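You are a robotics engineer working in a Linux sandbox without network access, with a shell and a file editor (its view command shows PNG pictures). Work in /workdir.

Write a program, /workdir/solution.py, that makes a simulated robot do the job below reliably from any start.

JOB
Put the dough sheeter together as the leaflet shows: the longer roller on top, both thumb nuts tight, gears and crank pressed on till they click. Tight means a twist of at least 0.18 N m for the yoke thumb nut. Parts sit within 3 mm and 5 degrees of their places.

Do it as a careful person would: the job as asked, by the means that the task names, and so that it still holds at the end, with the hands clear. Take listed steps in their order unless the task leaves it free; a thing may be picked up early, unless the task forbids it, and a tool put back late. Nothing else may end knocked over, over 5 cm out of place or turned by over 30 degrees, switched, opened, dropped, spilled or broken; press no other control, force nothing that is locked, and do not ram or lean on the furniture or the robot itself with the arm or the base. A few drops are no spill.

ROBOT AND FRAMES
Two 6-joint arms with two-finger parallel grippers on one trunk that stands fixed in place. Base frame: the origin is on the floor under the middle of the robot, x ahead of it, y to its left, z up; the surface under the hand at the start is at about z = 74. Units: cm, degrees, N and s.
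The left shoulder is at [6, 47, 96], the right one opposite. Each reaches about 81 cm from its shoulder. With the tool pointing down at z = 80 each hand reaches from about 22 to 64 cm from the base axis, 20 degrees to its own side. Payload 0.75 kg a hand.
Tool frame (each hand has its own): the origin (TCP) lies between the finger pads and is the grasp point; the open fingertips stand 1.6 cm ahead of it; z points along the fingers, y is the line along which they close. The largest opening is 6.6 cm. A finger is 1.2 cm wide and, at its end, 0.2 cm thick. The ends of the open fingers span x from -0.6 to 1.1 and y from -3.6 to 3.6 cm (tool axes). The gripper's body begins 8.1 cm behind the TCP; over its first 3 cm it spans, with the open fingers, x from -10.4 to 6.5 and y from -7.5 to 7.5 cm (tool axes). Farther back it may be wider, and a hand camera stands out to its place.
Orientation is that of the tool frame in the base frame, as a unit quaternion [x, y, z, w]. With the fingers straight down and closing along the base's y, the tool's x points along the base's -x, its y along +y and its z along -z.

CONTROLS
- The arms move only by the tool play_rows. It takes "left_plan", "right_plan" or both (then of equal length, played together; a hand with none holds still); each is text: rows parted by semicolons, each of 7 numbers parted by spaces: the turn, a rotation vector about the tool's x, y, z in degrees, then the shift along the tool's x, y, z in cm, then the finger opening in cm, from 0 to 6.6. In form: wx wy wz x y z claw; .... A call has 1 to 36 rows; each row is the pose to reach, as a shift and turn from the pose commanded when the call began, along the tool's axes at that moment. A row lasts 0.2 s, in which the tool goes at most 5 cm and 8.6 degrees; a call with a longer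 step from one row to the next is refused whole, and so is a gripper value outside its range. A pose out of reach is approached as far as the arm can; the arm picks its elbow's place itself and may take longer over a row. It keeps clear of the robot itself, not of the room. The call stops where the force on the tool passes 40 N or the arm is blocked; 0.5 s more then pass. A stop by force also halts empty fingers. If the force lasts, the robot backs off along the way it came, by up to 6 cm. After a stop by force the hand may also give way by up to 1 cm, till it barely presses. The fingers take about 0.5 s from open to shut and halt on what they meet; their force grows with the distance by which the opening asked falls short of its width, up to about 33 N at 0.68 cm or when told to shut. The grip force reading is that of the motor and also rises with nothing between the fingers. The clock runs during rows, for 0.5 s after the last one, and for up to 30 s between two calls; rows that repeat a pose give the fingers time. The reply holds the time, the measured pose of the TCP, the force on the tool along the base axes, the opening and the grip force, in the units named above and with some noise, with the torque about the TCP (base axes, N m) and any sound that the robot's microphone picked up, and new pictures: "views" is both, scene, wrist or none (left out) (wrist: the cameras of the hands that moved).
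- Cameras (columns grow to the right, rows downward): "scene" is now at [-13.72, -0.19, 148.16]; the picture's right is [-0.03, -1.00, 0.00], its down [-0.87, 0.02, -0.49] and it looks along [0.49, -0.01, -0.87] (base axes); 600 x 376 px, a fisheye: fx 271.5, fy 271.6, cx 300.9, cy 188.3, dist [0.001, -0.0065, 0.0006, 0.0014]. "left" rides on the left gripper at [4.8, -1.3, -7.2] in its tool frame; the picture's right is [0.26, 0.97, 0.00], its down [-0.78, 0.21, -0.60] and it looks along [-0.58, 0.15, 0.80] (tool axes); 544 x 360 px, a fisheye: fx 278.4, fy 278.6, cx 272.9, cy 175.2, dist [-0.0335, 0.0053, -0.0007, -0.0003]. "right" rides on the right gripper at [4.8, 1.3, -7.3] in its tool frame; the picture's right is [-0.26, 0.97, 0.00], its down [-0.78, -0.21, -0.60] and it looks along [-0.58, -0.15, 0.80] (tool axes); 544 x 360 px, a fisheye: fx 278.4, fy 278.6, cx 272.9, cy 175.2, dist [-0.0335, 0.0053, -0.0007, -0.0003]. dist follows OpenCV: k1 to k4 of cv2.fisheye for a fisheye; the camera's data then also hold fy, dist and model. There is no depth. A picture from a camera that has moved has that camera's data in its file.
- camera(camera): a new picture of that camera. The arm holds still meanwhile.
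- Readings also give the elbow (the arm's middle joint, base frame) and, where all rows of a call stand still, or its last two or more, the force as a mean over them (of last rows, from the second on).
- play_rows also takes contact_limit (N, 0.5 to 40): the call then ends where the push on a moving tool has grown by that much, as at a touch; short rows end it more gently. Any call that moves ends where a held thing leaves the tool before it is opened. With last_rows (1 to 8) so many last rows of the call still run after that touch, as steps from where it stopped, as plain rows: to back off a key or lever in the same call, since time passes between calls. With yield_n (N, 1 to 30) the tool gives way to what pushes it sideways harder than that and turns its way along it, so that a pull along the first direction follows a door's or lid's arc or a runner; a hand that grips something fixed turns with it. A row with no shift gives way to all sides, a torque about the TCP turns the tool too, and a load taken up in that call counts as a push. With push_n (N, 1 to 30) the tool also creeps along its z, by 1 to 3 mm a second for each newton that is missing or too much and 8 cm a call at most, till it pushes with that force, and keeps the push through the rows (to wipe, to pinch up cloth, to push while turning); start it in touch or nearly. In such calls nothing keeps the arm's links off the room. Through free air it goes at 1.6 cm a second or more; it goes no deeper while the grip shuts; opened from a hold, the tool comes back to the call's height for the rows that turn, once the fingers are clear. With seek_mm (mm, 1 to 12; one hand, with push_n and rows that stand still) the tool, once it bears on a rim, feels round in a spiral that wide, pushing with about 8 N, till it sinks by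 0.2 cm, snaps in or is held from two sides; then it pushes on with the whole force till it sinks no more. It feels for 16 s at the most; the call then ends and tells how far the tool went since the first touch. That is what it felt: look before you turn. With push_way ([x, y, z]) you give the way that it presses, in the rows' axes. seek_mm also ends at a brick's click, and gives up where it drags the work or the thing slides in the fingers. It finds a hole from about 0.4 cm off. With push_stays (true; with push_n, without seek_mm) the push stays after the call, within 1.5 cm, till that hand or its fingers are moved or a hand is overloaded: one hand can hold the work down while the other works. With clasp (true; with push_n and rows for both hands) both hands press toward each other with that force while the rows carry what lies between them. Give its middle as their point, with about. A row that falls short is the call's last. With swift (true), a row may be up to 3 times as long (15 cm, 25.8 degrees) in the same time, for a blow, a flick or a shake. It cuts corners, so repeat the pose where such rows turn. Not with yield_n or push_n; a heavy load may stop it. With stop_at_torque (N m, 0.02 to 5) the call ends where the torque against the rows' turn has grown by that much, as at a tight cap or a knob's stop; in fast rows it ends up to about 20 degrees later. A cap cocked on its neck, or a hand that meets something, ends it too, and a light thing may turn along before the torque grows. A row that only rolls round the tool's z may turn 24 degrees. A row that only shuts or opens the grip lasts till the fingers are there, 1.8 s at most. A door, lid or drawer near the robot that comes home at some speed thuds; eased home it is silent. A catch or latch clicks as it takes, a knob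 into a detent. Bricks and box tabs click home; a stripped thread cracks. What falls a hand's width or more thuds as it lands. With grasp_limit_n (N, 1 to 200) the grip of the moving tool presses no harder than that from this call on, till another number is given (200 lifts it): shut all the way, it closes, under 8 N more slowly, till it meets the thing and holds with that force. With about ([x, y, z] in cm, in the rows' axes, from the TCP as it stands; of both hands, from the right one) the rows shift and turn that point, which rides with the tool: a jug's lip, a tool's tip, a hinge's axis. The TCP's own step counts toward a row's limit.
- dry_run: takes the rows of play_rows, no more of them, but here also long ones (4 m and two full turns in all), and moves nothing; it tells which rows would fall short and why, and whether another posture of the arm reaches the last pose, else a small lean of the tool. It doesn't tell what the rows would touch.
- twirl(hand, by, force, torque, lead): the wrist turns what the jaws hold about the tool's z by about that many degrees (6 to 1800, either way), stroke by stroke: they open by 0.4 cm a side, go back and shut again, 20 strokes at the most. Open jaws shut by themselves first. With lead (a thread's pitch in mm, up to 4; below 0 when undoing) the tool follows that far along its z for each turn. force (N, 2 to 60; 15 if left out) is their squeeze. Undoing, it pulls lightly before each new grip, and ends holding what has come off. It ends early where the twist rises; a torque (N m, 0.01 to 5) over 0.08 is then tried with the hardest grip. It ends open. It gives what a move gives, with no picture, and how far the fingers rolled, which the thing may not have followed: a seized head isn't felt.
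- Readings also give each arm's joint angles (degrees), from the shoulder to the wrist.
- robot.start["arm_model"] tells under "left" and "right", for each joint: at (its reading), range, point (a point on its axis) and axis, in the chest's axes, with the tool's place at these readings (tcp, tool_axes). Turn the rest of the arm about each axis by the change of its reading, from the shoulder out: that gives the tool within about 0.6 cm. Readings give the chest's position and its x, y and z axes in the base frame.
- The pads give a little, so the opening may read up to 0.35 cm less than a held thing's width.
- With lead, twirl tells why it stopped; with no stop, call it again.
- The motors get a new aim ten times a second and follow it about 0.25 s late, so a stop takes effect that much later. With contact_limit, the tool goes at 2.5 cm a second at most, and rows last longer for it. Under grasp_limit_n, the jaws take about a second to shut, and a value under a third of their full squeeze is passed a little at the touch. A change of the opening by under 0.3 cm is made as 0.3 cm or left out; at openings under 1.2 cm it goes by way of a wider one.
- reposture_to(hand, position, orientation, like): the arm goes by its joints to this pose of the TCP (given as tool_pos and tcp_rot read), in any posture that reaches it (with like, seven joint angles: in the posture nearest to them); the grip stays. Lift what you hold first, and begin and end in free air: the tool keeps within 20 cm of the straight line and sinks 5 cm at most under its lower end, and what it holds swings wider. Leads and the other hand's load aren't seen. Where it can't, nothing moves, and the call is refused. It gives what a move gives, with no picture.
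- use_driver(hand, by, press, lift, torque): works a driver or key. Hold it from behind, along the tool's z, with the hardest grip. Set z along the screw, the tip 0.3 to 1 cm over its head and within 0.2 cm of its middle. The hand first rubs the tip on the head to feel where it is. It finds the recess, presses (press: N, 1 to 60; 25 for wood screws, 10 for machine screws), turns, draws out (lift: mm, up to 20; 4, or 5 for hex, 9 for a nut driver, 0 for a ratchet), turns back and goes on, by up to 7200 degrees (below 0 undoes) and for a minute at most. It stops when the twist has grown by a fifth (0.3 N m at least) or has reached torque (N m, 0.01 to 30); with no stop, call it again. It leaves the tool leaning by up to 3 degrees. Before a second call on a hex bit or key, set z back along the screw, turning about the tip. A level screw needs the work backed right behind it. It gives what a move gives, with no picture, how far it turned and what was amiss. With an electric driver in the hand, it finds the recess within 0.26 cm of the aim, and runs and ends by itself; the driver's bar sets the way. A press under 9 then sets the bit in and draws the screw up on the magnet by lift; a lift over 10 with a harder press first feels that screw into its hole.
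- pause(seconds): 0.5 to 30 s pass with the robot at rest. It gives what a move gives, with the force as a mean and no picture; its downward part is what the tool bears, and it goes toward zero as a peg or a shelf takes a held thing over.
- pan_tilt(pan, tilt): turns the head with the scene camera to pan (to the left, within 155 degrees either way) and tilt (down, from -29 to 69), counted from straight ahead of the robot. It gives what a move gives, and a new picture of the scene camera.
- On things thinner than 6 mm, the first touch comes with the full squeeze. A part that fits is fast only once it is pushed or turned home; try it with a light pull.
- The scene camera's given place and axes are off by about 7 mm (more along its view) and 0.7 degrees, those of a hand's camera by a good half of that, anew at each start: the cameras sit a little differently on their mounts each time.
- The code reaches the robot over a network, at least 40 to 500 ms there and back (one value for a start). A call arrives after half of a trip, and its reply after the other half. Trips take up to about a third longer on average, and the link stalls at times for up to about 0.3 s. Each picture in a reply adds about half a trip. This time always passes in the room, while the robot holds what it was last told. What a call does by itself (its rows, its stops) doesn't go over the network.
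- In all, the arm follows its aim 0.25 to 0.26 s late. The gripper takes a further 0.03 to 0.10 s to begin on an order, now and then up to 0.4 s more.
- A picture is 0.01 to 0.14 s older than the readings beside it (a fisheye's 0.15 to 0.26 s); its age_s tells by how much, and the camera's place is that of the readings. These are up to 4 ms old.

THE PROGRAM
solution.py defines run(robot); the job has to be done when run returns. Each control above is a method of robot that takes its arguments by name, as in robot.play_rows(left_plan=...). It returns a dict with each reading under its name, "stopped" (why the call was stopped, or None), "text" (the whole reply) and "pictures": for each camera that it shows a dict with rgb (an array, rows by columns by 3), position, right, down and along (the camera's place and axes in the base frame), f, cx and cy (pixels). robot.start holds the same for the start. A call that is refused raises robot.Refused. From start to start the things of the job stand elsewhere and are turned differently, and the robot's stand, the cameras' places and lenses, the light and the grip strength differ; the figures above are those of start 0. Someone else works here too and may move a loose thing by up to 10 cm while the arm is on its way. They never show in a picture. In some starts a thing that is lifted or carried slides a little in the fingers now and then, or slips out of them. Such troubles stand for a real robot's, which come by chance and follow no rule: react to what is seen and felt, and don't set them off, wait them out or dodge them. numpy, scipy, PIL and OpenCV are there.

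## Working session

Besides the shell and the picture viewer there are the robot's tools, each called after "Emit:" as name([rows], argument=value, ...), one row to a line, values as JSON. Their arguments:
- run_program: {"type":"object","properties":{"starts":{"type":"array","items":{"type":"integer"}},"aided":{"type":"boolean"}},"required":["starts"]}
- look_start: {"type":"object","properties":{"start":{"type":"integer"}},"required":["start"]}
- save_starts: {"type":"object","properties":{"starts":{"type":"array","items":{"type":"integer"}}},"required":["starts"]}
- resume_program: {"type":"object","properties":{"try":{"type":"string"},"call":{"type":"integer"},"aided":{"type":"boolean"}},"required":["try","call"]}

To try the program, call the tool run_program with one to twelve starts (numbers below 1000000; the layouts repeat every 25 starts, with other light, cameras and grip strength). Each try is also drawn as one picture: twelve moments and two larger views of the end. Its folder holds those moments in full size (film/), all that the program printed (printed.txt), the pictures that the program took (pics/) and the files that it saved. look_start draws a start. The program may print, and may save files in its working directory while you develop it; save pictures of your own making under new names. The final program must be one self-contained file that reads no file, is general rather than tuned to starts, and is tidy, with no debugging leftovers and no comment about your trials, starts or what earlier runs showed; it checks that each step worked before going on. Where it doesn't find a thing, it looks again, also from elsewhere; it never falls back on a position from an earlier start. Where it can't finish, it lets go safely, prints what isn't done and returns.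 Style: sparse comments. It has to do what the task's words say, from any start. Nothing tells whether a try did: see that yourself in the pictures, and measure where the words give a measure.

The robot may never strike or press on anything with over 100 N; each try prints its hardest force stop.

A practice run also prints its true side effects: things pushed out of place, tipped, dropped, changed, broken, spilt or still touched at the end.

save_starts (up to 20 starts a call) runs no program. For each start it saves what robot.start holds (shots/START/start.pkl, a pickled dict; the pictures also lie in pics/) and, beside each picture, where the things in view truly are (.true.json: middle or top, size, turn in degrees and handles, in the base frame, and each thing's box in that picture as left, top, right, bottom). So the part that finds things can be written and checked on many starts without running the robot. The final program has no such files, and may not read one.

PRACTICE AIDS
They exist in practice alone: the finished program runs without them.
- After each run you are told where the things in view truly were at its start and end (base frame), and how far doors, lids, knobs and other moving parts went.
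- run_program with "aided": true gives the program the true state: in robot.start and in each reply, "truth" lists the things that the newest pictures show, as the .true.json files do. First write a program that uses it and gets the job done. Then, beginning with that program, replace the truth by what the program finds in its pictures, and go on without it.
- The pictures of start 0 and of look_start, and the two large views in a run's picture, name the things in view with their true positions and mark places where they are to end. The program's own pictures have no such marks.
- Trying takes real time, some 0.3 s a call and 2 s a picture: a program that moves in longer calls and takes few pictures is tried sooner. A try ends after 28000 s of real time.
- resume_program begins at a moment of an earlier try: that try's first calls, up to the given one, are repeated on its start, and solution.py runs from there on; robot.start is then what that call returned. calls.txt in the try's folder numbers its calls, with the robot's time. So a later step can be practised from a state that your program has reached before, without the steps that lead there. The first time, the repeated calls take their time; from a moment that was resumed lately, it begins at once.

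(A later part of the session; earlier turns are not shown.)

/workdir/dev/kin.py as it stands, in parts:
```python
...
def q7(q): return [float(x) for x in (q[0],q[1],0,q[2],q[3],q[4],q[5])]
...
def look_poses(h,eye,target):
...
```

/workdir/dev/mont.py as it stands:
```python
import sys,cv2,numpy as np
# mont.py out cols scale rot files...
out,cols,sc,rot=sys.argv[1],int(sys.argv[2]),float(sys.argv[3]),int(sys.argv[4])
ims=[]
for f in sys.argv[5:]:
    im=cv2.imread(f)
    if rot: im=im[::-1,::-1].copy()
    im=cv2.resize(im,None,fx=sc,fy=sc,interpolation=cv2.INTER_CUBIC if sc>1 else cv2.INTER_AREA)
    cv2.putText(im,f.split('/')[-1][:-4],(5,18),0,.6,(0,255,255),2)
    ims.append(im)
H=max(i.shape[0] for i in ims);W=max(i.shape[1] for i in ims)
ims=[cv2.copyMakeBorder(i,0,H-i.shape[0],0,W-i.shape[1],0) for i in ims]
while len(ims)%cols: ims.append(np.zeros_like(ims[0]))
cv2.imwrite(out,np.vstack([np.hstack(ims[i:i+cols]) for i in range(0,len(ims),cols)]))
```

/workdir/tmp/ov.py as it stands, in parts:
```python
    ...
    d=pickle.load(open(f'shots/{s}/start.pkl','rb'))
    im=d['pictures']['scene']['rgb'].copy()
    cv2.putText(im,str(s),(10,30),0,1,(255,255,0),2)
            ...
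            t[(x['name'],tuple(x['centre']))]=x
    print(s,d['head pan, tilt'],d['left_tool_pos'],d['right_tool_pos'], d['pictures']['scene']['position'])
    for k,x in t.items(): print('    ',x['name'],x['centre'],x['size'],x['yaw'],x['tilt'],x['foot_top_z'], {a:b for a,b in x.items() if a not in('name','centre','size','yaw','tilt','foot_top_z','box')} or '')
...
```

View /workdir/tmp/m.png

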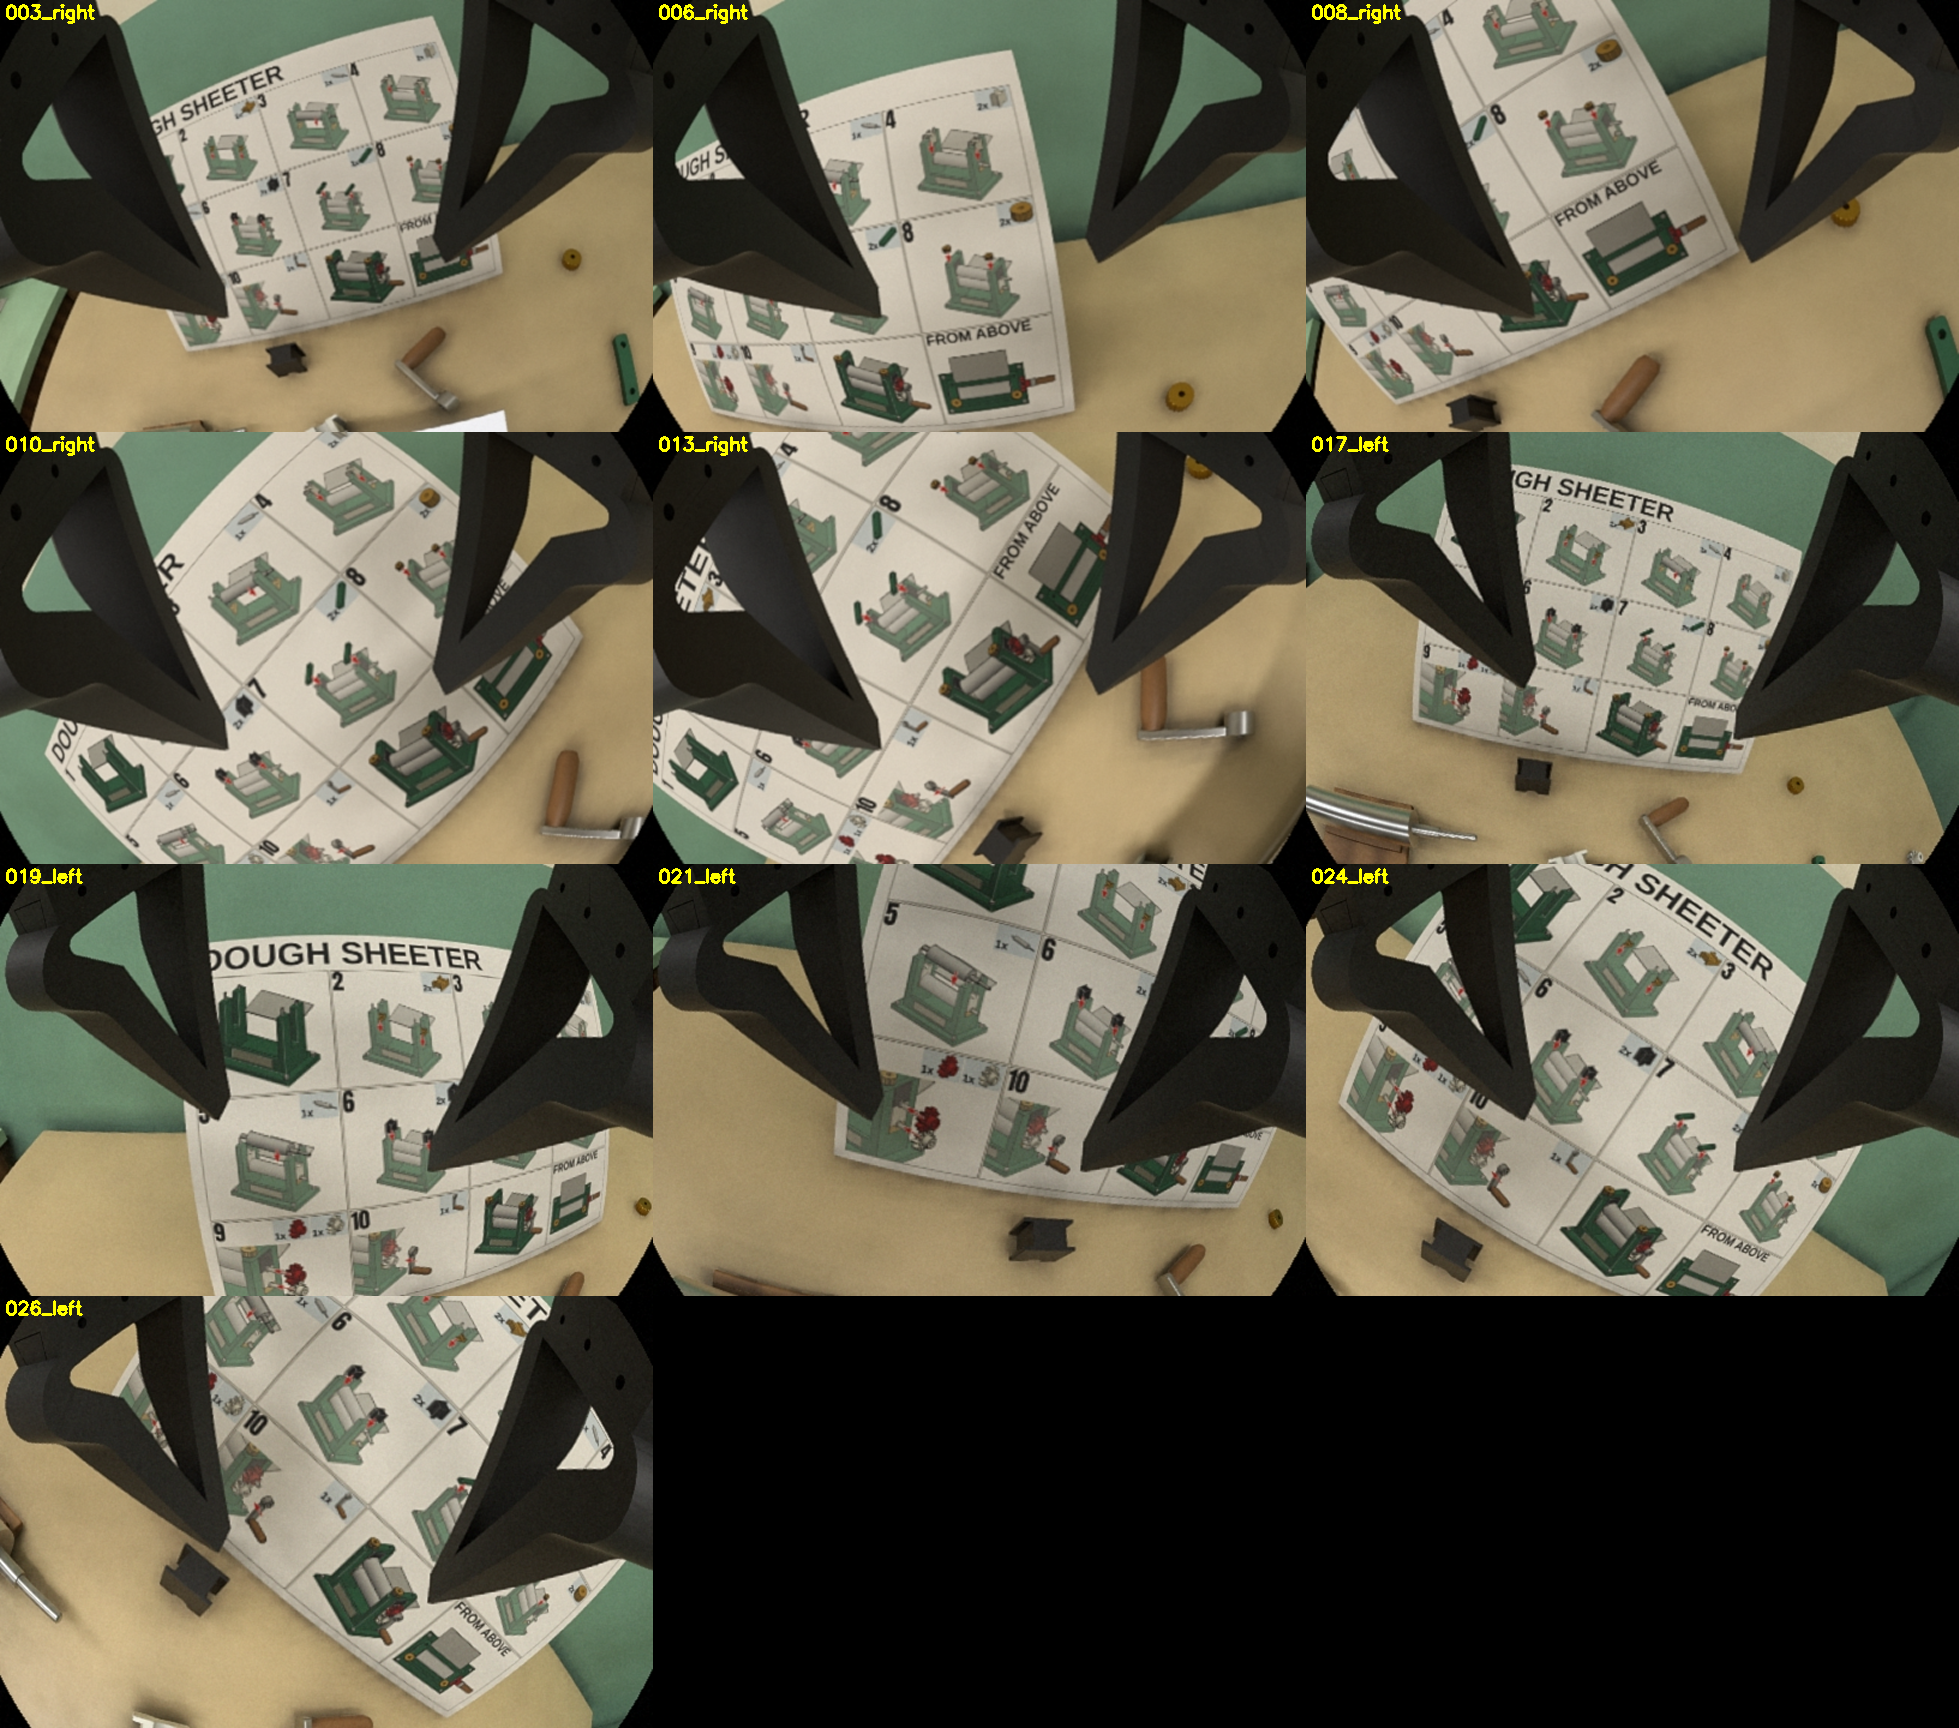

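```bash
cd /workdir; cat > dev/crop.py <<'E'
import sys,cv2,numpy as np
# crop.py out cols size rot file:cx,cy,half ...
out,cols,size,rot=sys.argv[1],int(sys.argv[2]),int(sys.argv[3]),int(sys.argv[4])
ims=[]
for a in sys.argv[5:]:
    f,c=a.split(':');cx,cy,h=map(float,c.split(','))
    im=cv2.imread(f)
    if rot: im=im[::-1,::-1].copy()
    s=size/(2*h)
    M=np.array([[s,0,-(cx-h)*s],[0,s,-(cy-h)*s]])
    ims.append(cv2.warpAffine(im,M,(size,size),flags=cv2.INTER_CUBIC))
while len(ims)%cols: ims.append(np.zeros_like(ims[0]))
cv2.imwrite(out,np.vstack([np.hstack(ims[i:i+cols]) for i in range(0,len(ims),cols)]))
E
P=runs/005_start0/pics; python3 dev/crop.py tmp/m.png 3 500 1 $P/021_left.png:215,210,55 $P/026_left.png:225,160,65 $P/013_right.png:285,200,65 $P/008_right.png:280,200,65 $P/013_right.png:205,150,55 $P/019_left.png:225,135,55
```

```text
(no output)
```

View /workdir/tmp/m.png

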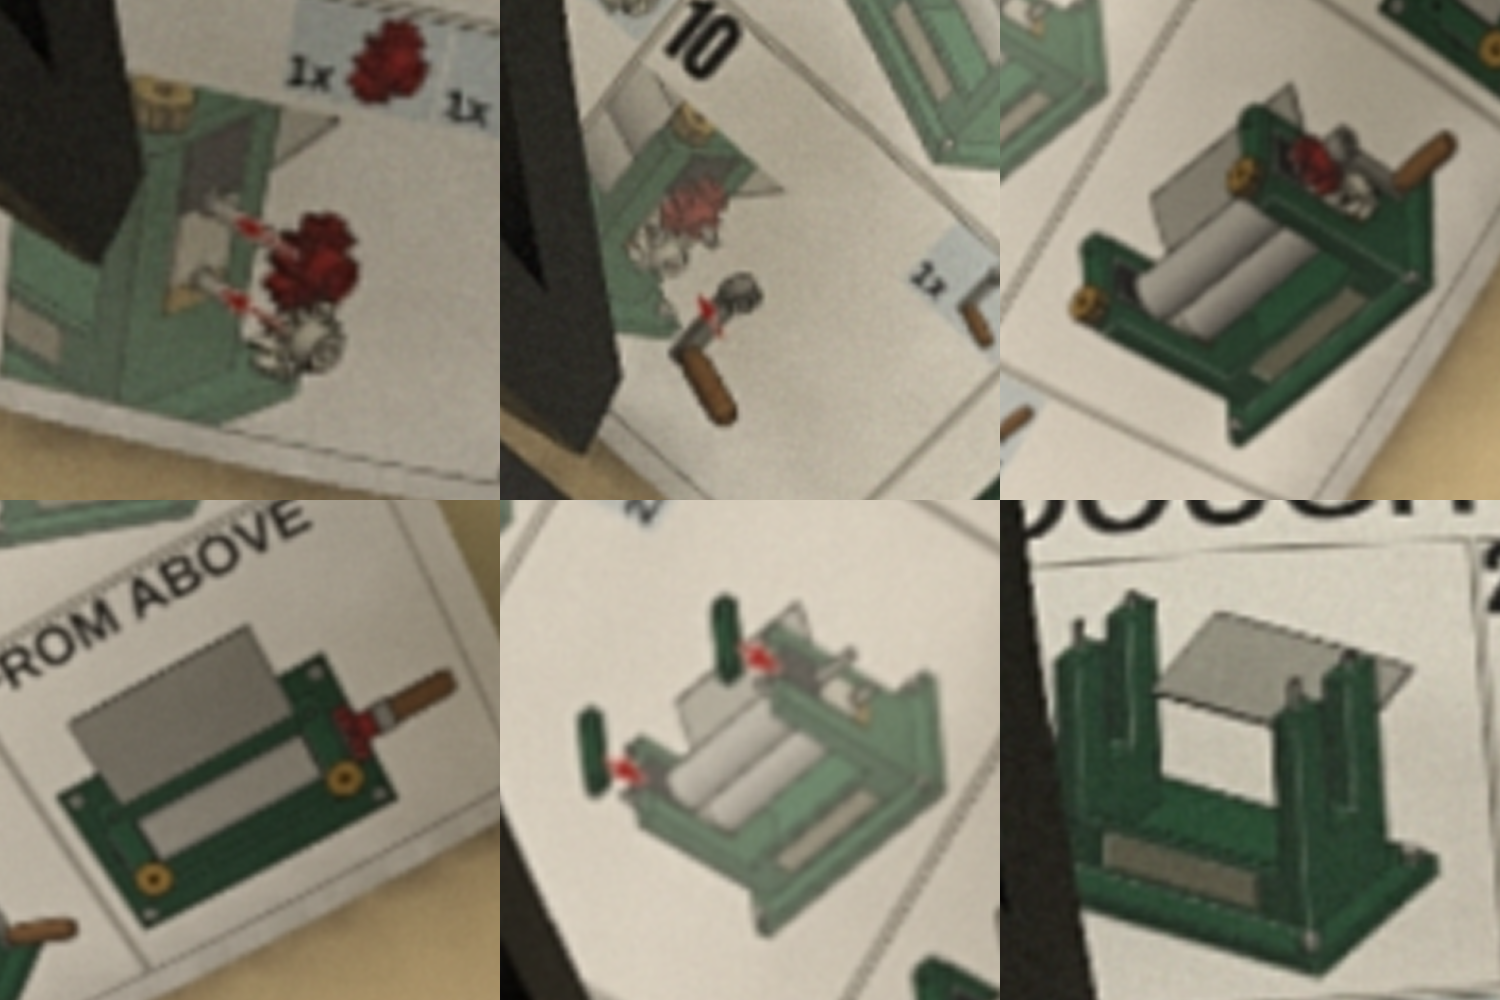

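```bash
cd /workdir; cat > solution.py <<'E'
import sys; sys.path.insert(0,'/workdir/dev')
from kin import *
import json
def run(robot):
    log=[]
    def go(hand, eye, target, zmin=80, pick=0):
        o=look_poses(hand,eye,target)
        o=[x for x in o if x[1][2]>zmin]
        o.sort(key=lambda x:abs(x[3][3])+0.3*abs(x[3][5]))
        if not o: print('no pose',eye,target); return
        roll,p,R,q=o[0]
        try:
            r = robot.reposture_to(hand=hand, position=list(map(float,p)), orientation=list(map(float,Rot.from_matrix(R).as_quat())),like=q7(q))
            r = robot.pause(seconds=0.6)
            print(roll,p.round(1), q.round(1), r[hand+'_tool_pos'], r[hand+'_joint angles'], r['stopped'])
            r = robot.camera(camera=hand)
            log.append({k:v for k,v in r.items() if k!='pictures'})
        except robot.Refused as e:
            print('refused', p, e)
    print(robot.start.get('truth'))
    r = robot.reposture_to(hand='left', position=[30,42,105], orientation=[0,1,0,0])
    C=np.array([40,-3.5,82])
    go('right',[25,-12,102],C)
    go('right',[22,-4,97],C)
    go('right',[36,-5,106],C)
    go('right',[34,-11,101],[39.5,-11,86])
    go('right',[40,-16,101],[39.5,-11,86])
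    go('right',[38,-24,96],[39.5,-11,84])
    go('right',[39,-27,89],[39.5,-11,82])
    go('right',[48,-20,100],[39.5,-8,84])
    go('right',[30,-27,87],[32.7,-28.1,75],zmin=78.5)
    go('right',[38,-23,87],[43.8,-21.2,75],zmin=78.5)
    go('right',[33,-38,87],[37.8,-38.2,75],zmin=78.5)
    go('right',[45,-55,87],[49.5,-54.8,75],zmin=78.5)
    r = robot.reposture_to(hand='right', position=[30,-42,105], orientation=[0,1,0,0])
    go('left',[25,8,102],C)
    go('left',[34,4,101],[39.5,4,86])
    go('left',[39,17,97],[39.5,4,84])
    go('left',[38,22,93],[46,21,76],zmin=82)
    go('left',[24,23,87],[28.8,24.3,75],zmin=78.5)
    go('left',[22,12,89],[27.5,10.7,76],zmin=80.5)
    go('left',[19,2,90],[23.3,-0.6,76],zmin=81)
    print(log[-1].get('truth'))
E
```

```text
(no output)
```

Emit:
run_program(starts=[0], aided=true)

```text
start 0: the program ran to its end; ended at 69 s after 57 calls; force stops 3, the hardest at 50 N; side effects: none; picture: runs/006_start0/film.png
truly, at the start (base frame, cm): brass bottom bearing middle [28.8, 24.3, 74.7], turned 95.0 degrees; brass bottom bearing middle [27.6, 18.6, 74.7], turned 106.0 degrees; white middle bearing middle [52.1, 2.7, 75.9], turned 28.0 degrees; white middle bearing middle [23.3, -0.6, 75.9], turned 21.0 degrees; black top bearing middle [27.5, 10.7, 75.7], turned 163.0 degrees; black top bearing middle [61.3, 7.8, 75.7], turned -173.0 degrees; lower sheeter roller middle [42.8, 20.7, 76.6], turned 13.0 degrees; upper sheeter roller middle [50.5, 21.7, 76.6], turned -167.0 degrees; green sheeter yoke middle [50.6, -28.2, 74.5], turned -100.0 degrees; green sheeter yoke middle [37.8, -38.2, 74.5], turned -52.0 degrees; yoke thumb nut middle [66.1, -27.7, 74.6], turned -149.0 degrees; yoke thumb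 nut middle [43.8, -21.2, 74.6], turned 88.0 degrees; white sheeter gear middle [49.5, -54.8, 75.1], turned -161.0 degrees; red sheeter gear middle [32.7, -28.1, 75.1], turned 70.0 degrees; sheeter crank middle [57.7, -8.6, 75.0], turned 36.0 degrees; roller rest middle [46.4, 22.5, 74.7], turned -77.0 degrees
truly, at the end (base frame, cm): brass bottom bearing middle [28.8, 24.3, 74.7], turned 95.0 degrees; brass bottom bearing middle [27.6, 18.6, 74.7], turned 106.0 degrees; white middle bearing middle [52.1, 2.7, 75.9], turned 28.0 degrees; white middle bearing middle [23.3, -0.6, 75.9], turned 21.0 degrees; black top bearing middle [27.5, 10.7, 75.7], turned 163.0 degrees; black top bearing middle [61.3, 7.8, 75.7], turned -173.0 degrees; lower sheeter roller middle [42.8, 20.7, 76.6], turned 13.0 degrees; upper sheeter roller middle [50.5, 21.7, 76.6], turned -167.0 degrees; green sheeter yoke middle [50.6, -28.2, 74.5], turned -100.0 degrees; green sheeter yoke middle [37.8, -38.2, 74.5], turned -52.0 degrees; yoke thumb nut middle [66.1, -27.7, 74.6], turned -149.0 degrees; yoke thumb nut middle [43.8, -21.2, 74.6], turned 88.0 degrees; white sheeter gear middle [49.5, -54.8, 75.1], turned -161.0 degrees; red sheeter gear middle [32.7, -28.1, 75.1], turned 70.0 degrees; sheeter crank middle [57.7, -8.6, 75.0], turned 36.0 degrees; roller rest middle [46.4, 22.5, 74.7], turned -77.0 degrees
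] [41.03, 21.78, 84.43] [35.1, 32.4, 0.0, 85.9, 1.5, 74.3, 6.1] None
30 [27.  24.  78.8] [ 49.   27.3 111.7  -2.4  63.5  18.1] [26.7, 24.36, 78.05] [48.9, 28.8, 0.0, 111.7, -2.2, 63.5, 18.1] None
30 [25.2 11.4 80.9] [62.4 34.8 90.5 -1.5 72.4 13.8] [24.98, 11.86, 80.34] [62.4, 35.3, 0.0, 91.0, -1.5, 72.5, 13.8] None
refused [21.39457213  0.74746955 81.67730862] it found no way there; nothing moved
[{'name': 'brass bottom bearing', 'centre': [28.8, 24.3, 74.7], 'size': [2.3, 3.6, 1.4], 'yaw': 95.0, 'tilt': 0, 'foot_top_z': [74.0, 75.4]}, {'name': 'brass bottom bearing', 'centre': [27.6, 18.6, 74.7], 'size': [2.3, 3.6, 1.4], 'yaw': 106.0, 'tilt': 0, 'foot_top_z': [74.0, 75.4]}, {'name': 'white middle bearing', 'centre': [52.1, 2.7, 75.9], 'size': [2.3, 3.6, 3.7], 'yaw': 28.0, 'tilt': 0, 'foot_top_z': [74.0, 77.7]}, {'name': 'white middle bearing', 'centre': [23.3, -0.6, 75.9], 'size': [2.3, 3.6, 3.7], 'yaw': 21.0, 'tilt': 0, 'foot_top_z': [74.0, 77.7]}, {'name': 'black top bearing', 'centre': [27.5, 10.7, 75.7], 'size': [2.3, 3.6, 3.4], 'yaw': 163.0, 'tilt': 0, 'foot_top_z': [74.0, 77.4]}, {'name': 'black top bearing', 'centre': [61.3, 7.8, 75.7], 'size': [2.3, 3.6, 3.4], 'yaw': -173.0, 'tilt': 0, 'foot_top_z': [74.0, 77.4]}, {'name': 'lower sheeter roller', 'centre': [42.8, 20.7, 76.6], 'size': [3.6, 3.6, 19.5], 'yaw': 13.0, 'tilt': 90, 'foot_top_z': [74.7, 78.5]}, {'name': 'upper sheeter roller', 'centre': [50.5, 21.7, 76.6], 'size': [3.6, 3.6, 21.0], 'yaw': -167.0, 'tilt': 90, 'foot_top_z': [74.7, 78.5]}, {'name': 'green sheeter yoke', 'centre': [50.6, -28.2, 74.5], 'size': [1.8, 8.0, 1.0], 'yaw': -100.0, 'tilt': 0, 'foot_top_z': [74.0, 75.0]}, {'name': 'green sheeter yoke', 'centre': [37.8, -38.2, 74.5], 'size': [1.8, 8.0, 1.0], 'yaw': -52.0, 'tilt': 0, 'foot_top_z': [74.0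, 75.0]}, {'name': 'yoke thumb nut', 'centre': [43.8, -21.2, 74.6], 'size': [2.6, 2.5, 1.2], 'yaw': 88.0, 'tilt': 0, 'foot_top_z': [74.0, 75.2]}, {'name': 'white sheeter gear', 'centre': [49.5, -54.8, 75.1], 'size': [4.2, 4.4, 2.2], 'yaw': -161.0, 'tilt': 0, 'foot_top_z': [74.0, 76.2]}, {'name': 'red sheeter gear', 'centre': [32.7, -28.1, 75.1], 'size': [4.4, 4.2, 2.2], 'yaw': 70.0, 'tilt': 0, 'foot_top_z': [74.0, 76.2]}, {'name': 'sheeter crank', 'centre': [57.7, -8.6, 75.0], 'size': [8.1, 2.1, 6.0], 'yaw': 36.0, 'tilt': 90, 'foot_top_z': [73.9, 76.1]}, {'name': 'roller rest', 'centre': [46.4, 22.5, 74.7], 'size': [10.0, 14.0, 1.5], 'yaw': -77.0, 'tilt': 0, 'foot_top_z': [74.0, 75.5]}]
```

```bash
cd /workdir; cut -c1-220 runs/006_start0/printed.txt; grep -i stop runs/006_start0/calls.txt;  python3 dev/mont.py tmp/m.png 3 1.2 1 $(ls runs/006_start0/pics/0{0[1-9],[1-9]?}_right.png 2>/dev/null)
```

```text
[{'name': 'brass bottom bearing', 'centre': [28.8, 24.3, 74.7], 'size': [2.3, 3.6, 1.4], 'yaw': 95.0, 'tilt': 0, 'foot_top_z': [74.0, 75.4]}, {'name': 'brass bottom bearing', 'centre': [27.6, 18.6, 74.7], 'size': [2.3, 3
-10 [29.8 -9.3 95.1] [58.7 16.9 88.5 -2.3 71.2 14.8] [29.69, -9.38, 94.82] [58.8, 17.2, 0.0, 88.5, -2.3, 71.4, 14.8] None
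0 [28.5 -3.9 91.1] [ 67.4  25.5  84.1 -13.5  65.3  56.4] [28.36, -4.32, 90.33] [67.3, 25.9, 0.0, 84.8, -13.3, 65.5, 56.0] None
20 [37.1 -4.4 97.3] [ 44.3  46.8  38.2  27.2 105.5  45. ] [37.09, -4.59, 96.43] [44.2, 47.3, 0.0, 38.9, 27.0, 105.3, 45.1] None
-30 [ 36.7 -11.2  92.6] [ 50.1  42.3  53.3  -1.9 105.7   8.2] [36.87, -11.24, 91.76] [50.0, 43.5, 0.0, 53.1, -1.9, 105.7, 8.2] None
-10 [ 39.6 -13.5  92.5] [ 43.7  45.2  48.9   3.2 109.6 -34.2] [39.39, -13.68, 91.87] [43.7, 45.6, 0.0, 49.7, 3.1, 109.4, -33.9] None
-40 [ 38.9 -17.8  89.8] [ 41.8  12.6 107.5  -0.5  43.4 -70.2] [38.63, -17.88, 88.53] [41.9, 14.3, 0.0, 107.3, -0.4, 43.9, -70.0] None
10 [ 39.1 -19.1  85.1] [ 24.3  26.7 102.4  42.8  60.5 -85.5] [38.68, -19.3, 84.56] [24.4, 27.0, 0.0, 103.0, 42.4, 60.4, -85.4] None
10 [ 44.5 -15.4  93.3] [ 35.3  48.2  41.3  10.8 109.9 -76.5] [44.48, -15.63, 92.56] [35.1, 48.7, 0.0, 42.0, 10.9, 109.6, -76.7] None
-130 [ 32.1 -28.1  78.5] [ 61.2  31.8 120.5 -50.9  62.7 -32.7] [39.16, -21.01, 83.5] [47.1, 39.8, 0.0, 79.8, -19.3, 86.6, -53.2] None
-10 [ 41.5 -22.   79. ] [34.6 36.8 89.6  1.3 63.5 -0.7] [37.52, -18.71, 80.26] [43.7, 37.1, 0.0, 87.1, -4.1, 71.3, -23.8] None
-10 [ 35.9 -38.2  78.7] [ 17.3  23.8 116.8  -1.9  55.2  -3.7] [36.77, -20.76, 81.61] [41.1, 28.8, 0.0, 98.2, -1.5, 62.2, -19.7] None
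10 [ 47.7 -54.8  78.6] [-11.8  39.9  85.7   2.7  71.1 -20.6] [47.29, -54.88, 78.05] [-11.8, 40.4, 0.0, 86.2, 2.3, 71.0, -20.5] None
10 [29.6  4.5 95.4] [61.7 22.5 79.4 -1.9 71.6 11.3] [29.3, 4.83, 94.68] [61.8, 22.8, 0.0, 80.2, -1.9, 71.8, 11.3] None
10 [36.7  4.1 92.7] [ 51.2  55.1  28.3   9.2 111.4  29.6] [36.66, 4.26, 91.86] [51.2, 55.6, 0.0, 29.0, 8.9, 111.2, 29.1] None
30 [39.3 11.  90.6] [ 46.3  24.2  86.6   2.6  59.9 -63.1] [39.03, 11.11, 88.95] [46.4, 26.2, 0.0, 86.4, 2.6, 60.3, -62.8] None
10 [41.4 21.6 85. ] [35.  32.1 85.1  1.4 74.6  6.4] [41.03, 21.78, 84.43] [35.1, 32.4, 0.0, 85.9, 1.5, 74.3, 6.1] None
30 [27.  24.  78.8] [ 49.   27.3 111.7  -2.4  63.5  18.1] [26.7, 24.36, 78.05] [48.9, 28.8, 0.0, 111.7, -2.2, 63.5, 18.1] None
30 [25.2 11.4 80.9] [62.4 34.8 90.5 -1.5 72.4 13.8] [24.98, 11.86, 80.34] [62.4, 35.3, 0.0, 91.0, -1.5, 72.5, 13.8] None
refused [21.39457213  0.74746955 81.67730862] it found no way there; nothing moved
[{'name': 'brass bottom bearing', 'centre': [28.8, 24.3, 74.7], 'size': [2.3, 3.6, 1.4], 'yaw': 95.0, 'tilt': 0, 'foot_top_z': [74.0, 75.4]}, {'name': 'brass bottom bearing', 'centre': [27.6, 18.6, 74.7], 'size': [2.3, 3
```

View /workdir/tmp/m.png

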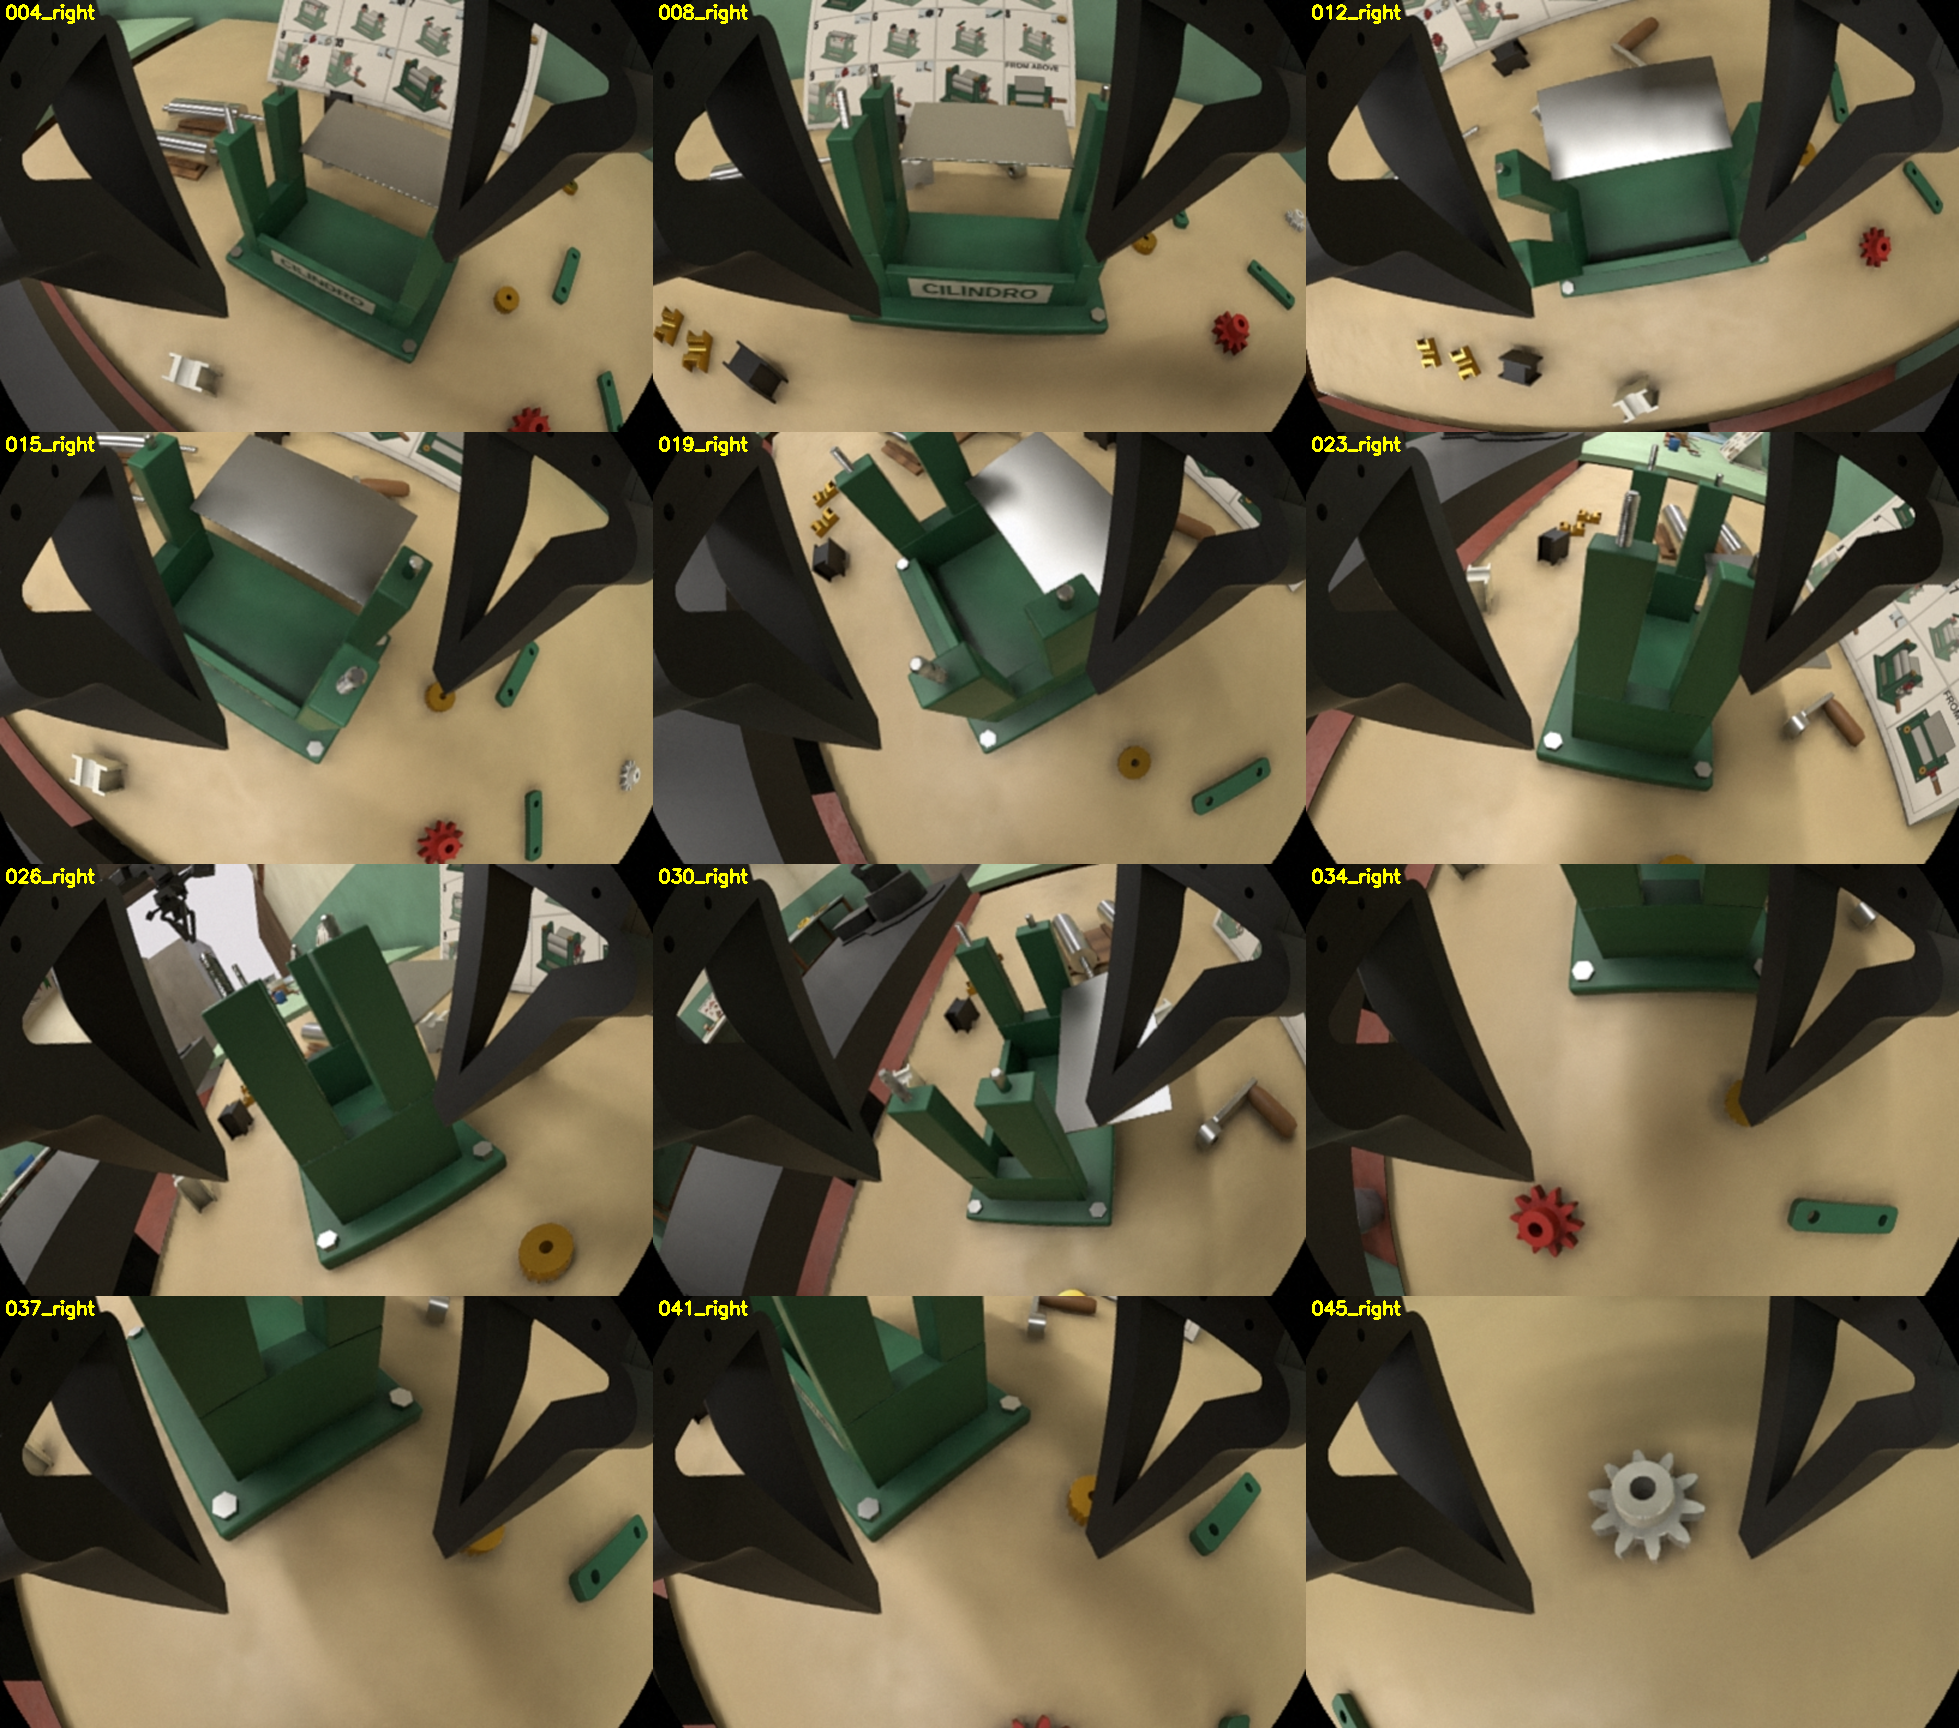

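```bash
cd /workdir; python3 dev/mont.py tmp/m.png 3 1.2 1 $(ls runs/006_start0/pics/0{0[1-9],[1-9]?}_left.png 2>/dev/null); ls runs/006_start0/film; python3 -c "
import cv2;print(cv2.imread('runs/006_start0/film.png').shape,cv2.imread('runs/006_start0/film/00_0s.png').shape)"
```

```text
00_0s.png
01_5s.png
02_10s.png
03_22s.png
04_28s.png
05_34s.png
06_39s.png
07_44s.png
08_50s.png
09_62s.png
10_68s.png
11_69s.png
(1000, 1280, 3) (400, 640, 3)
```

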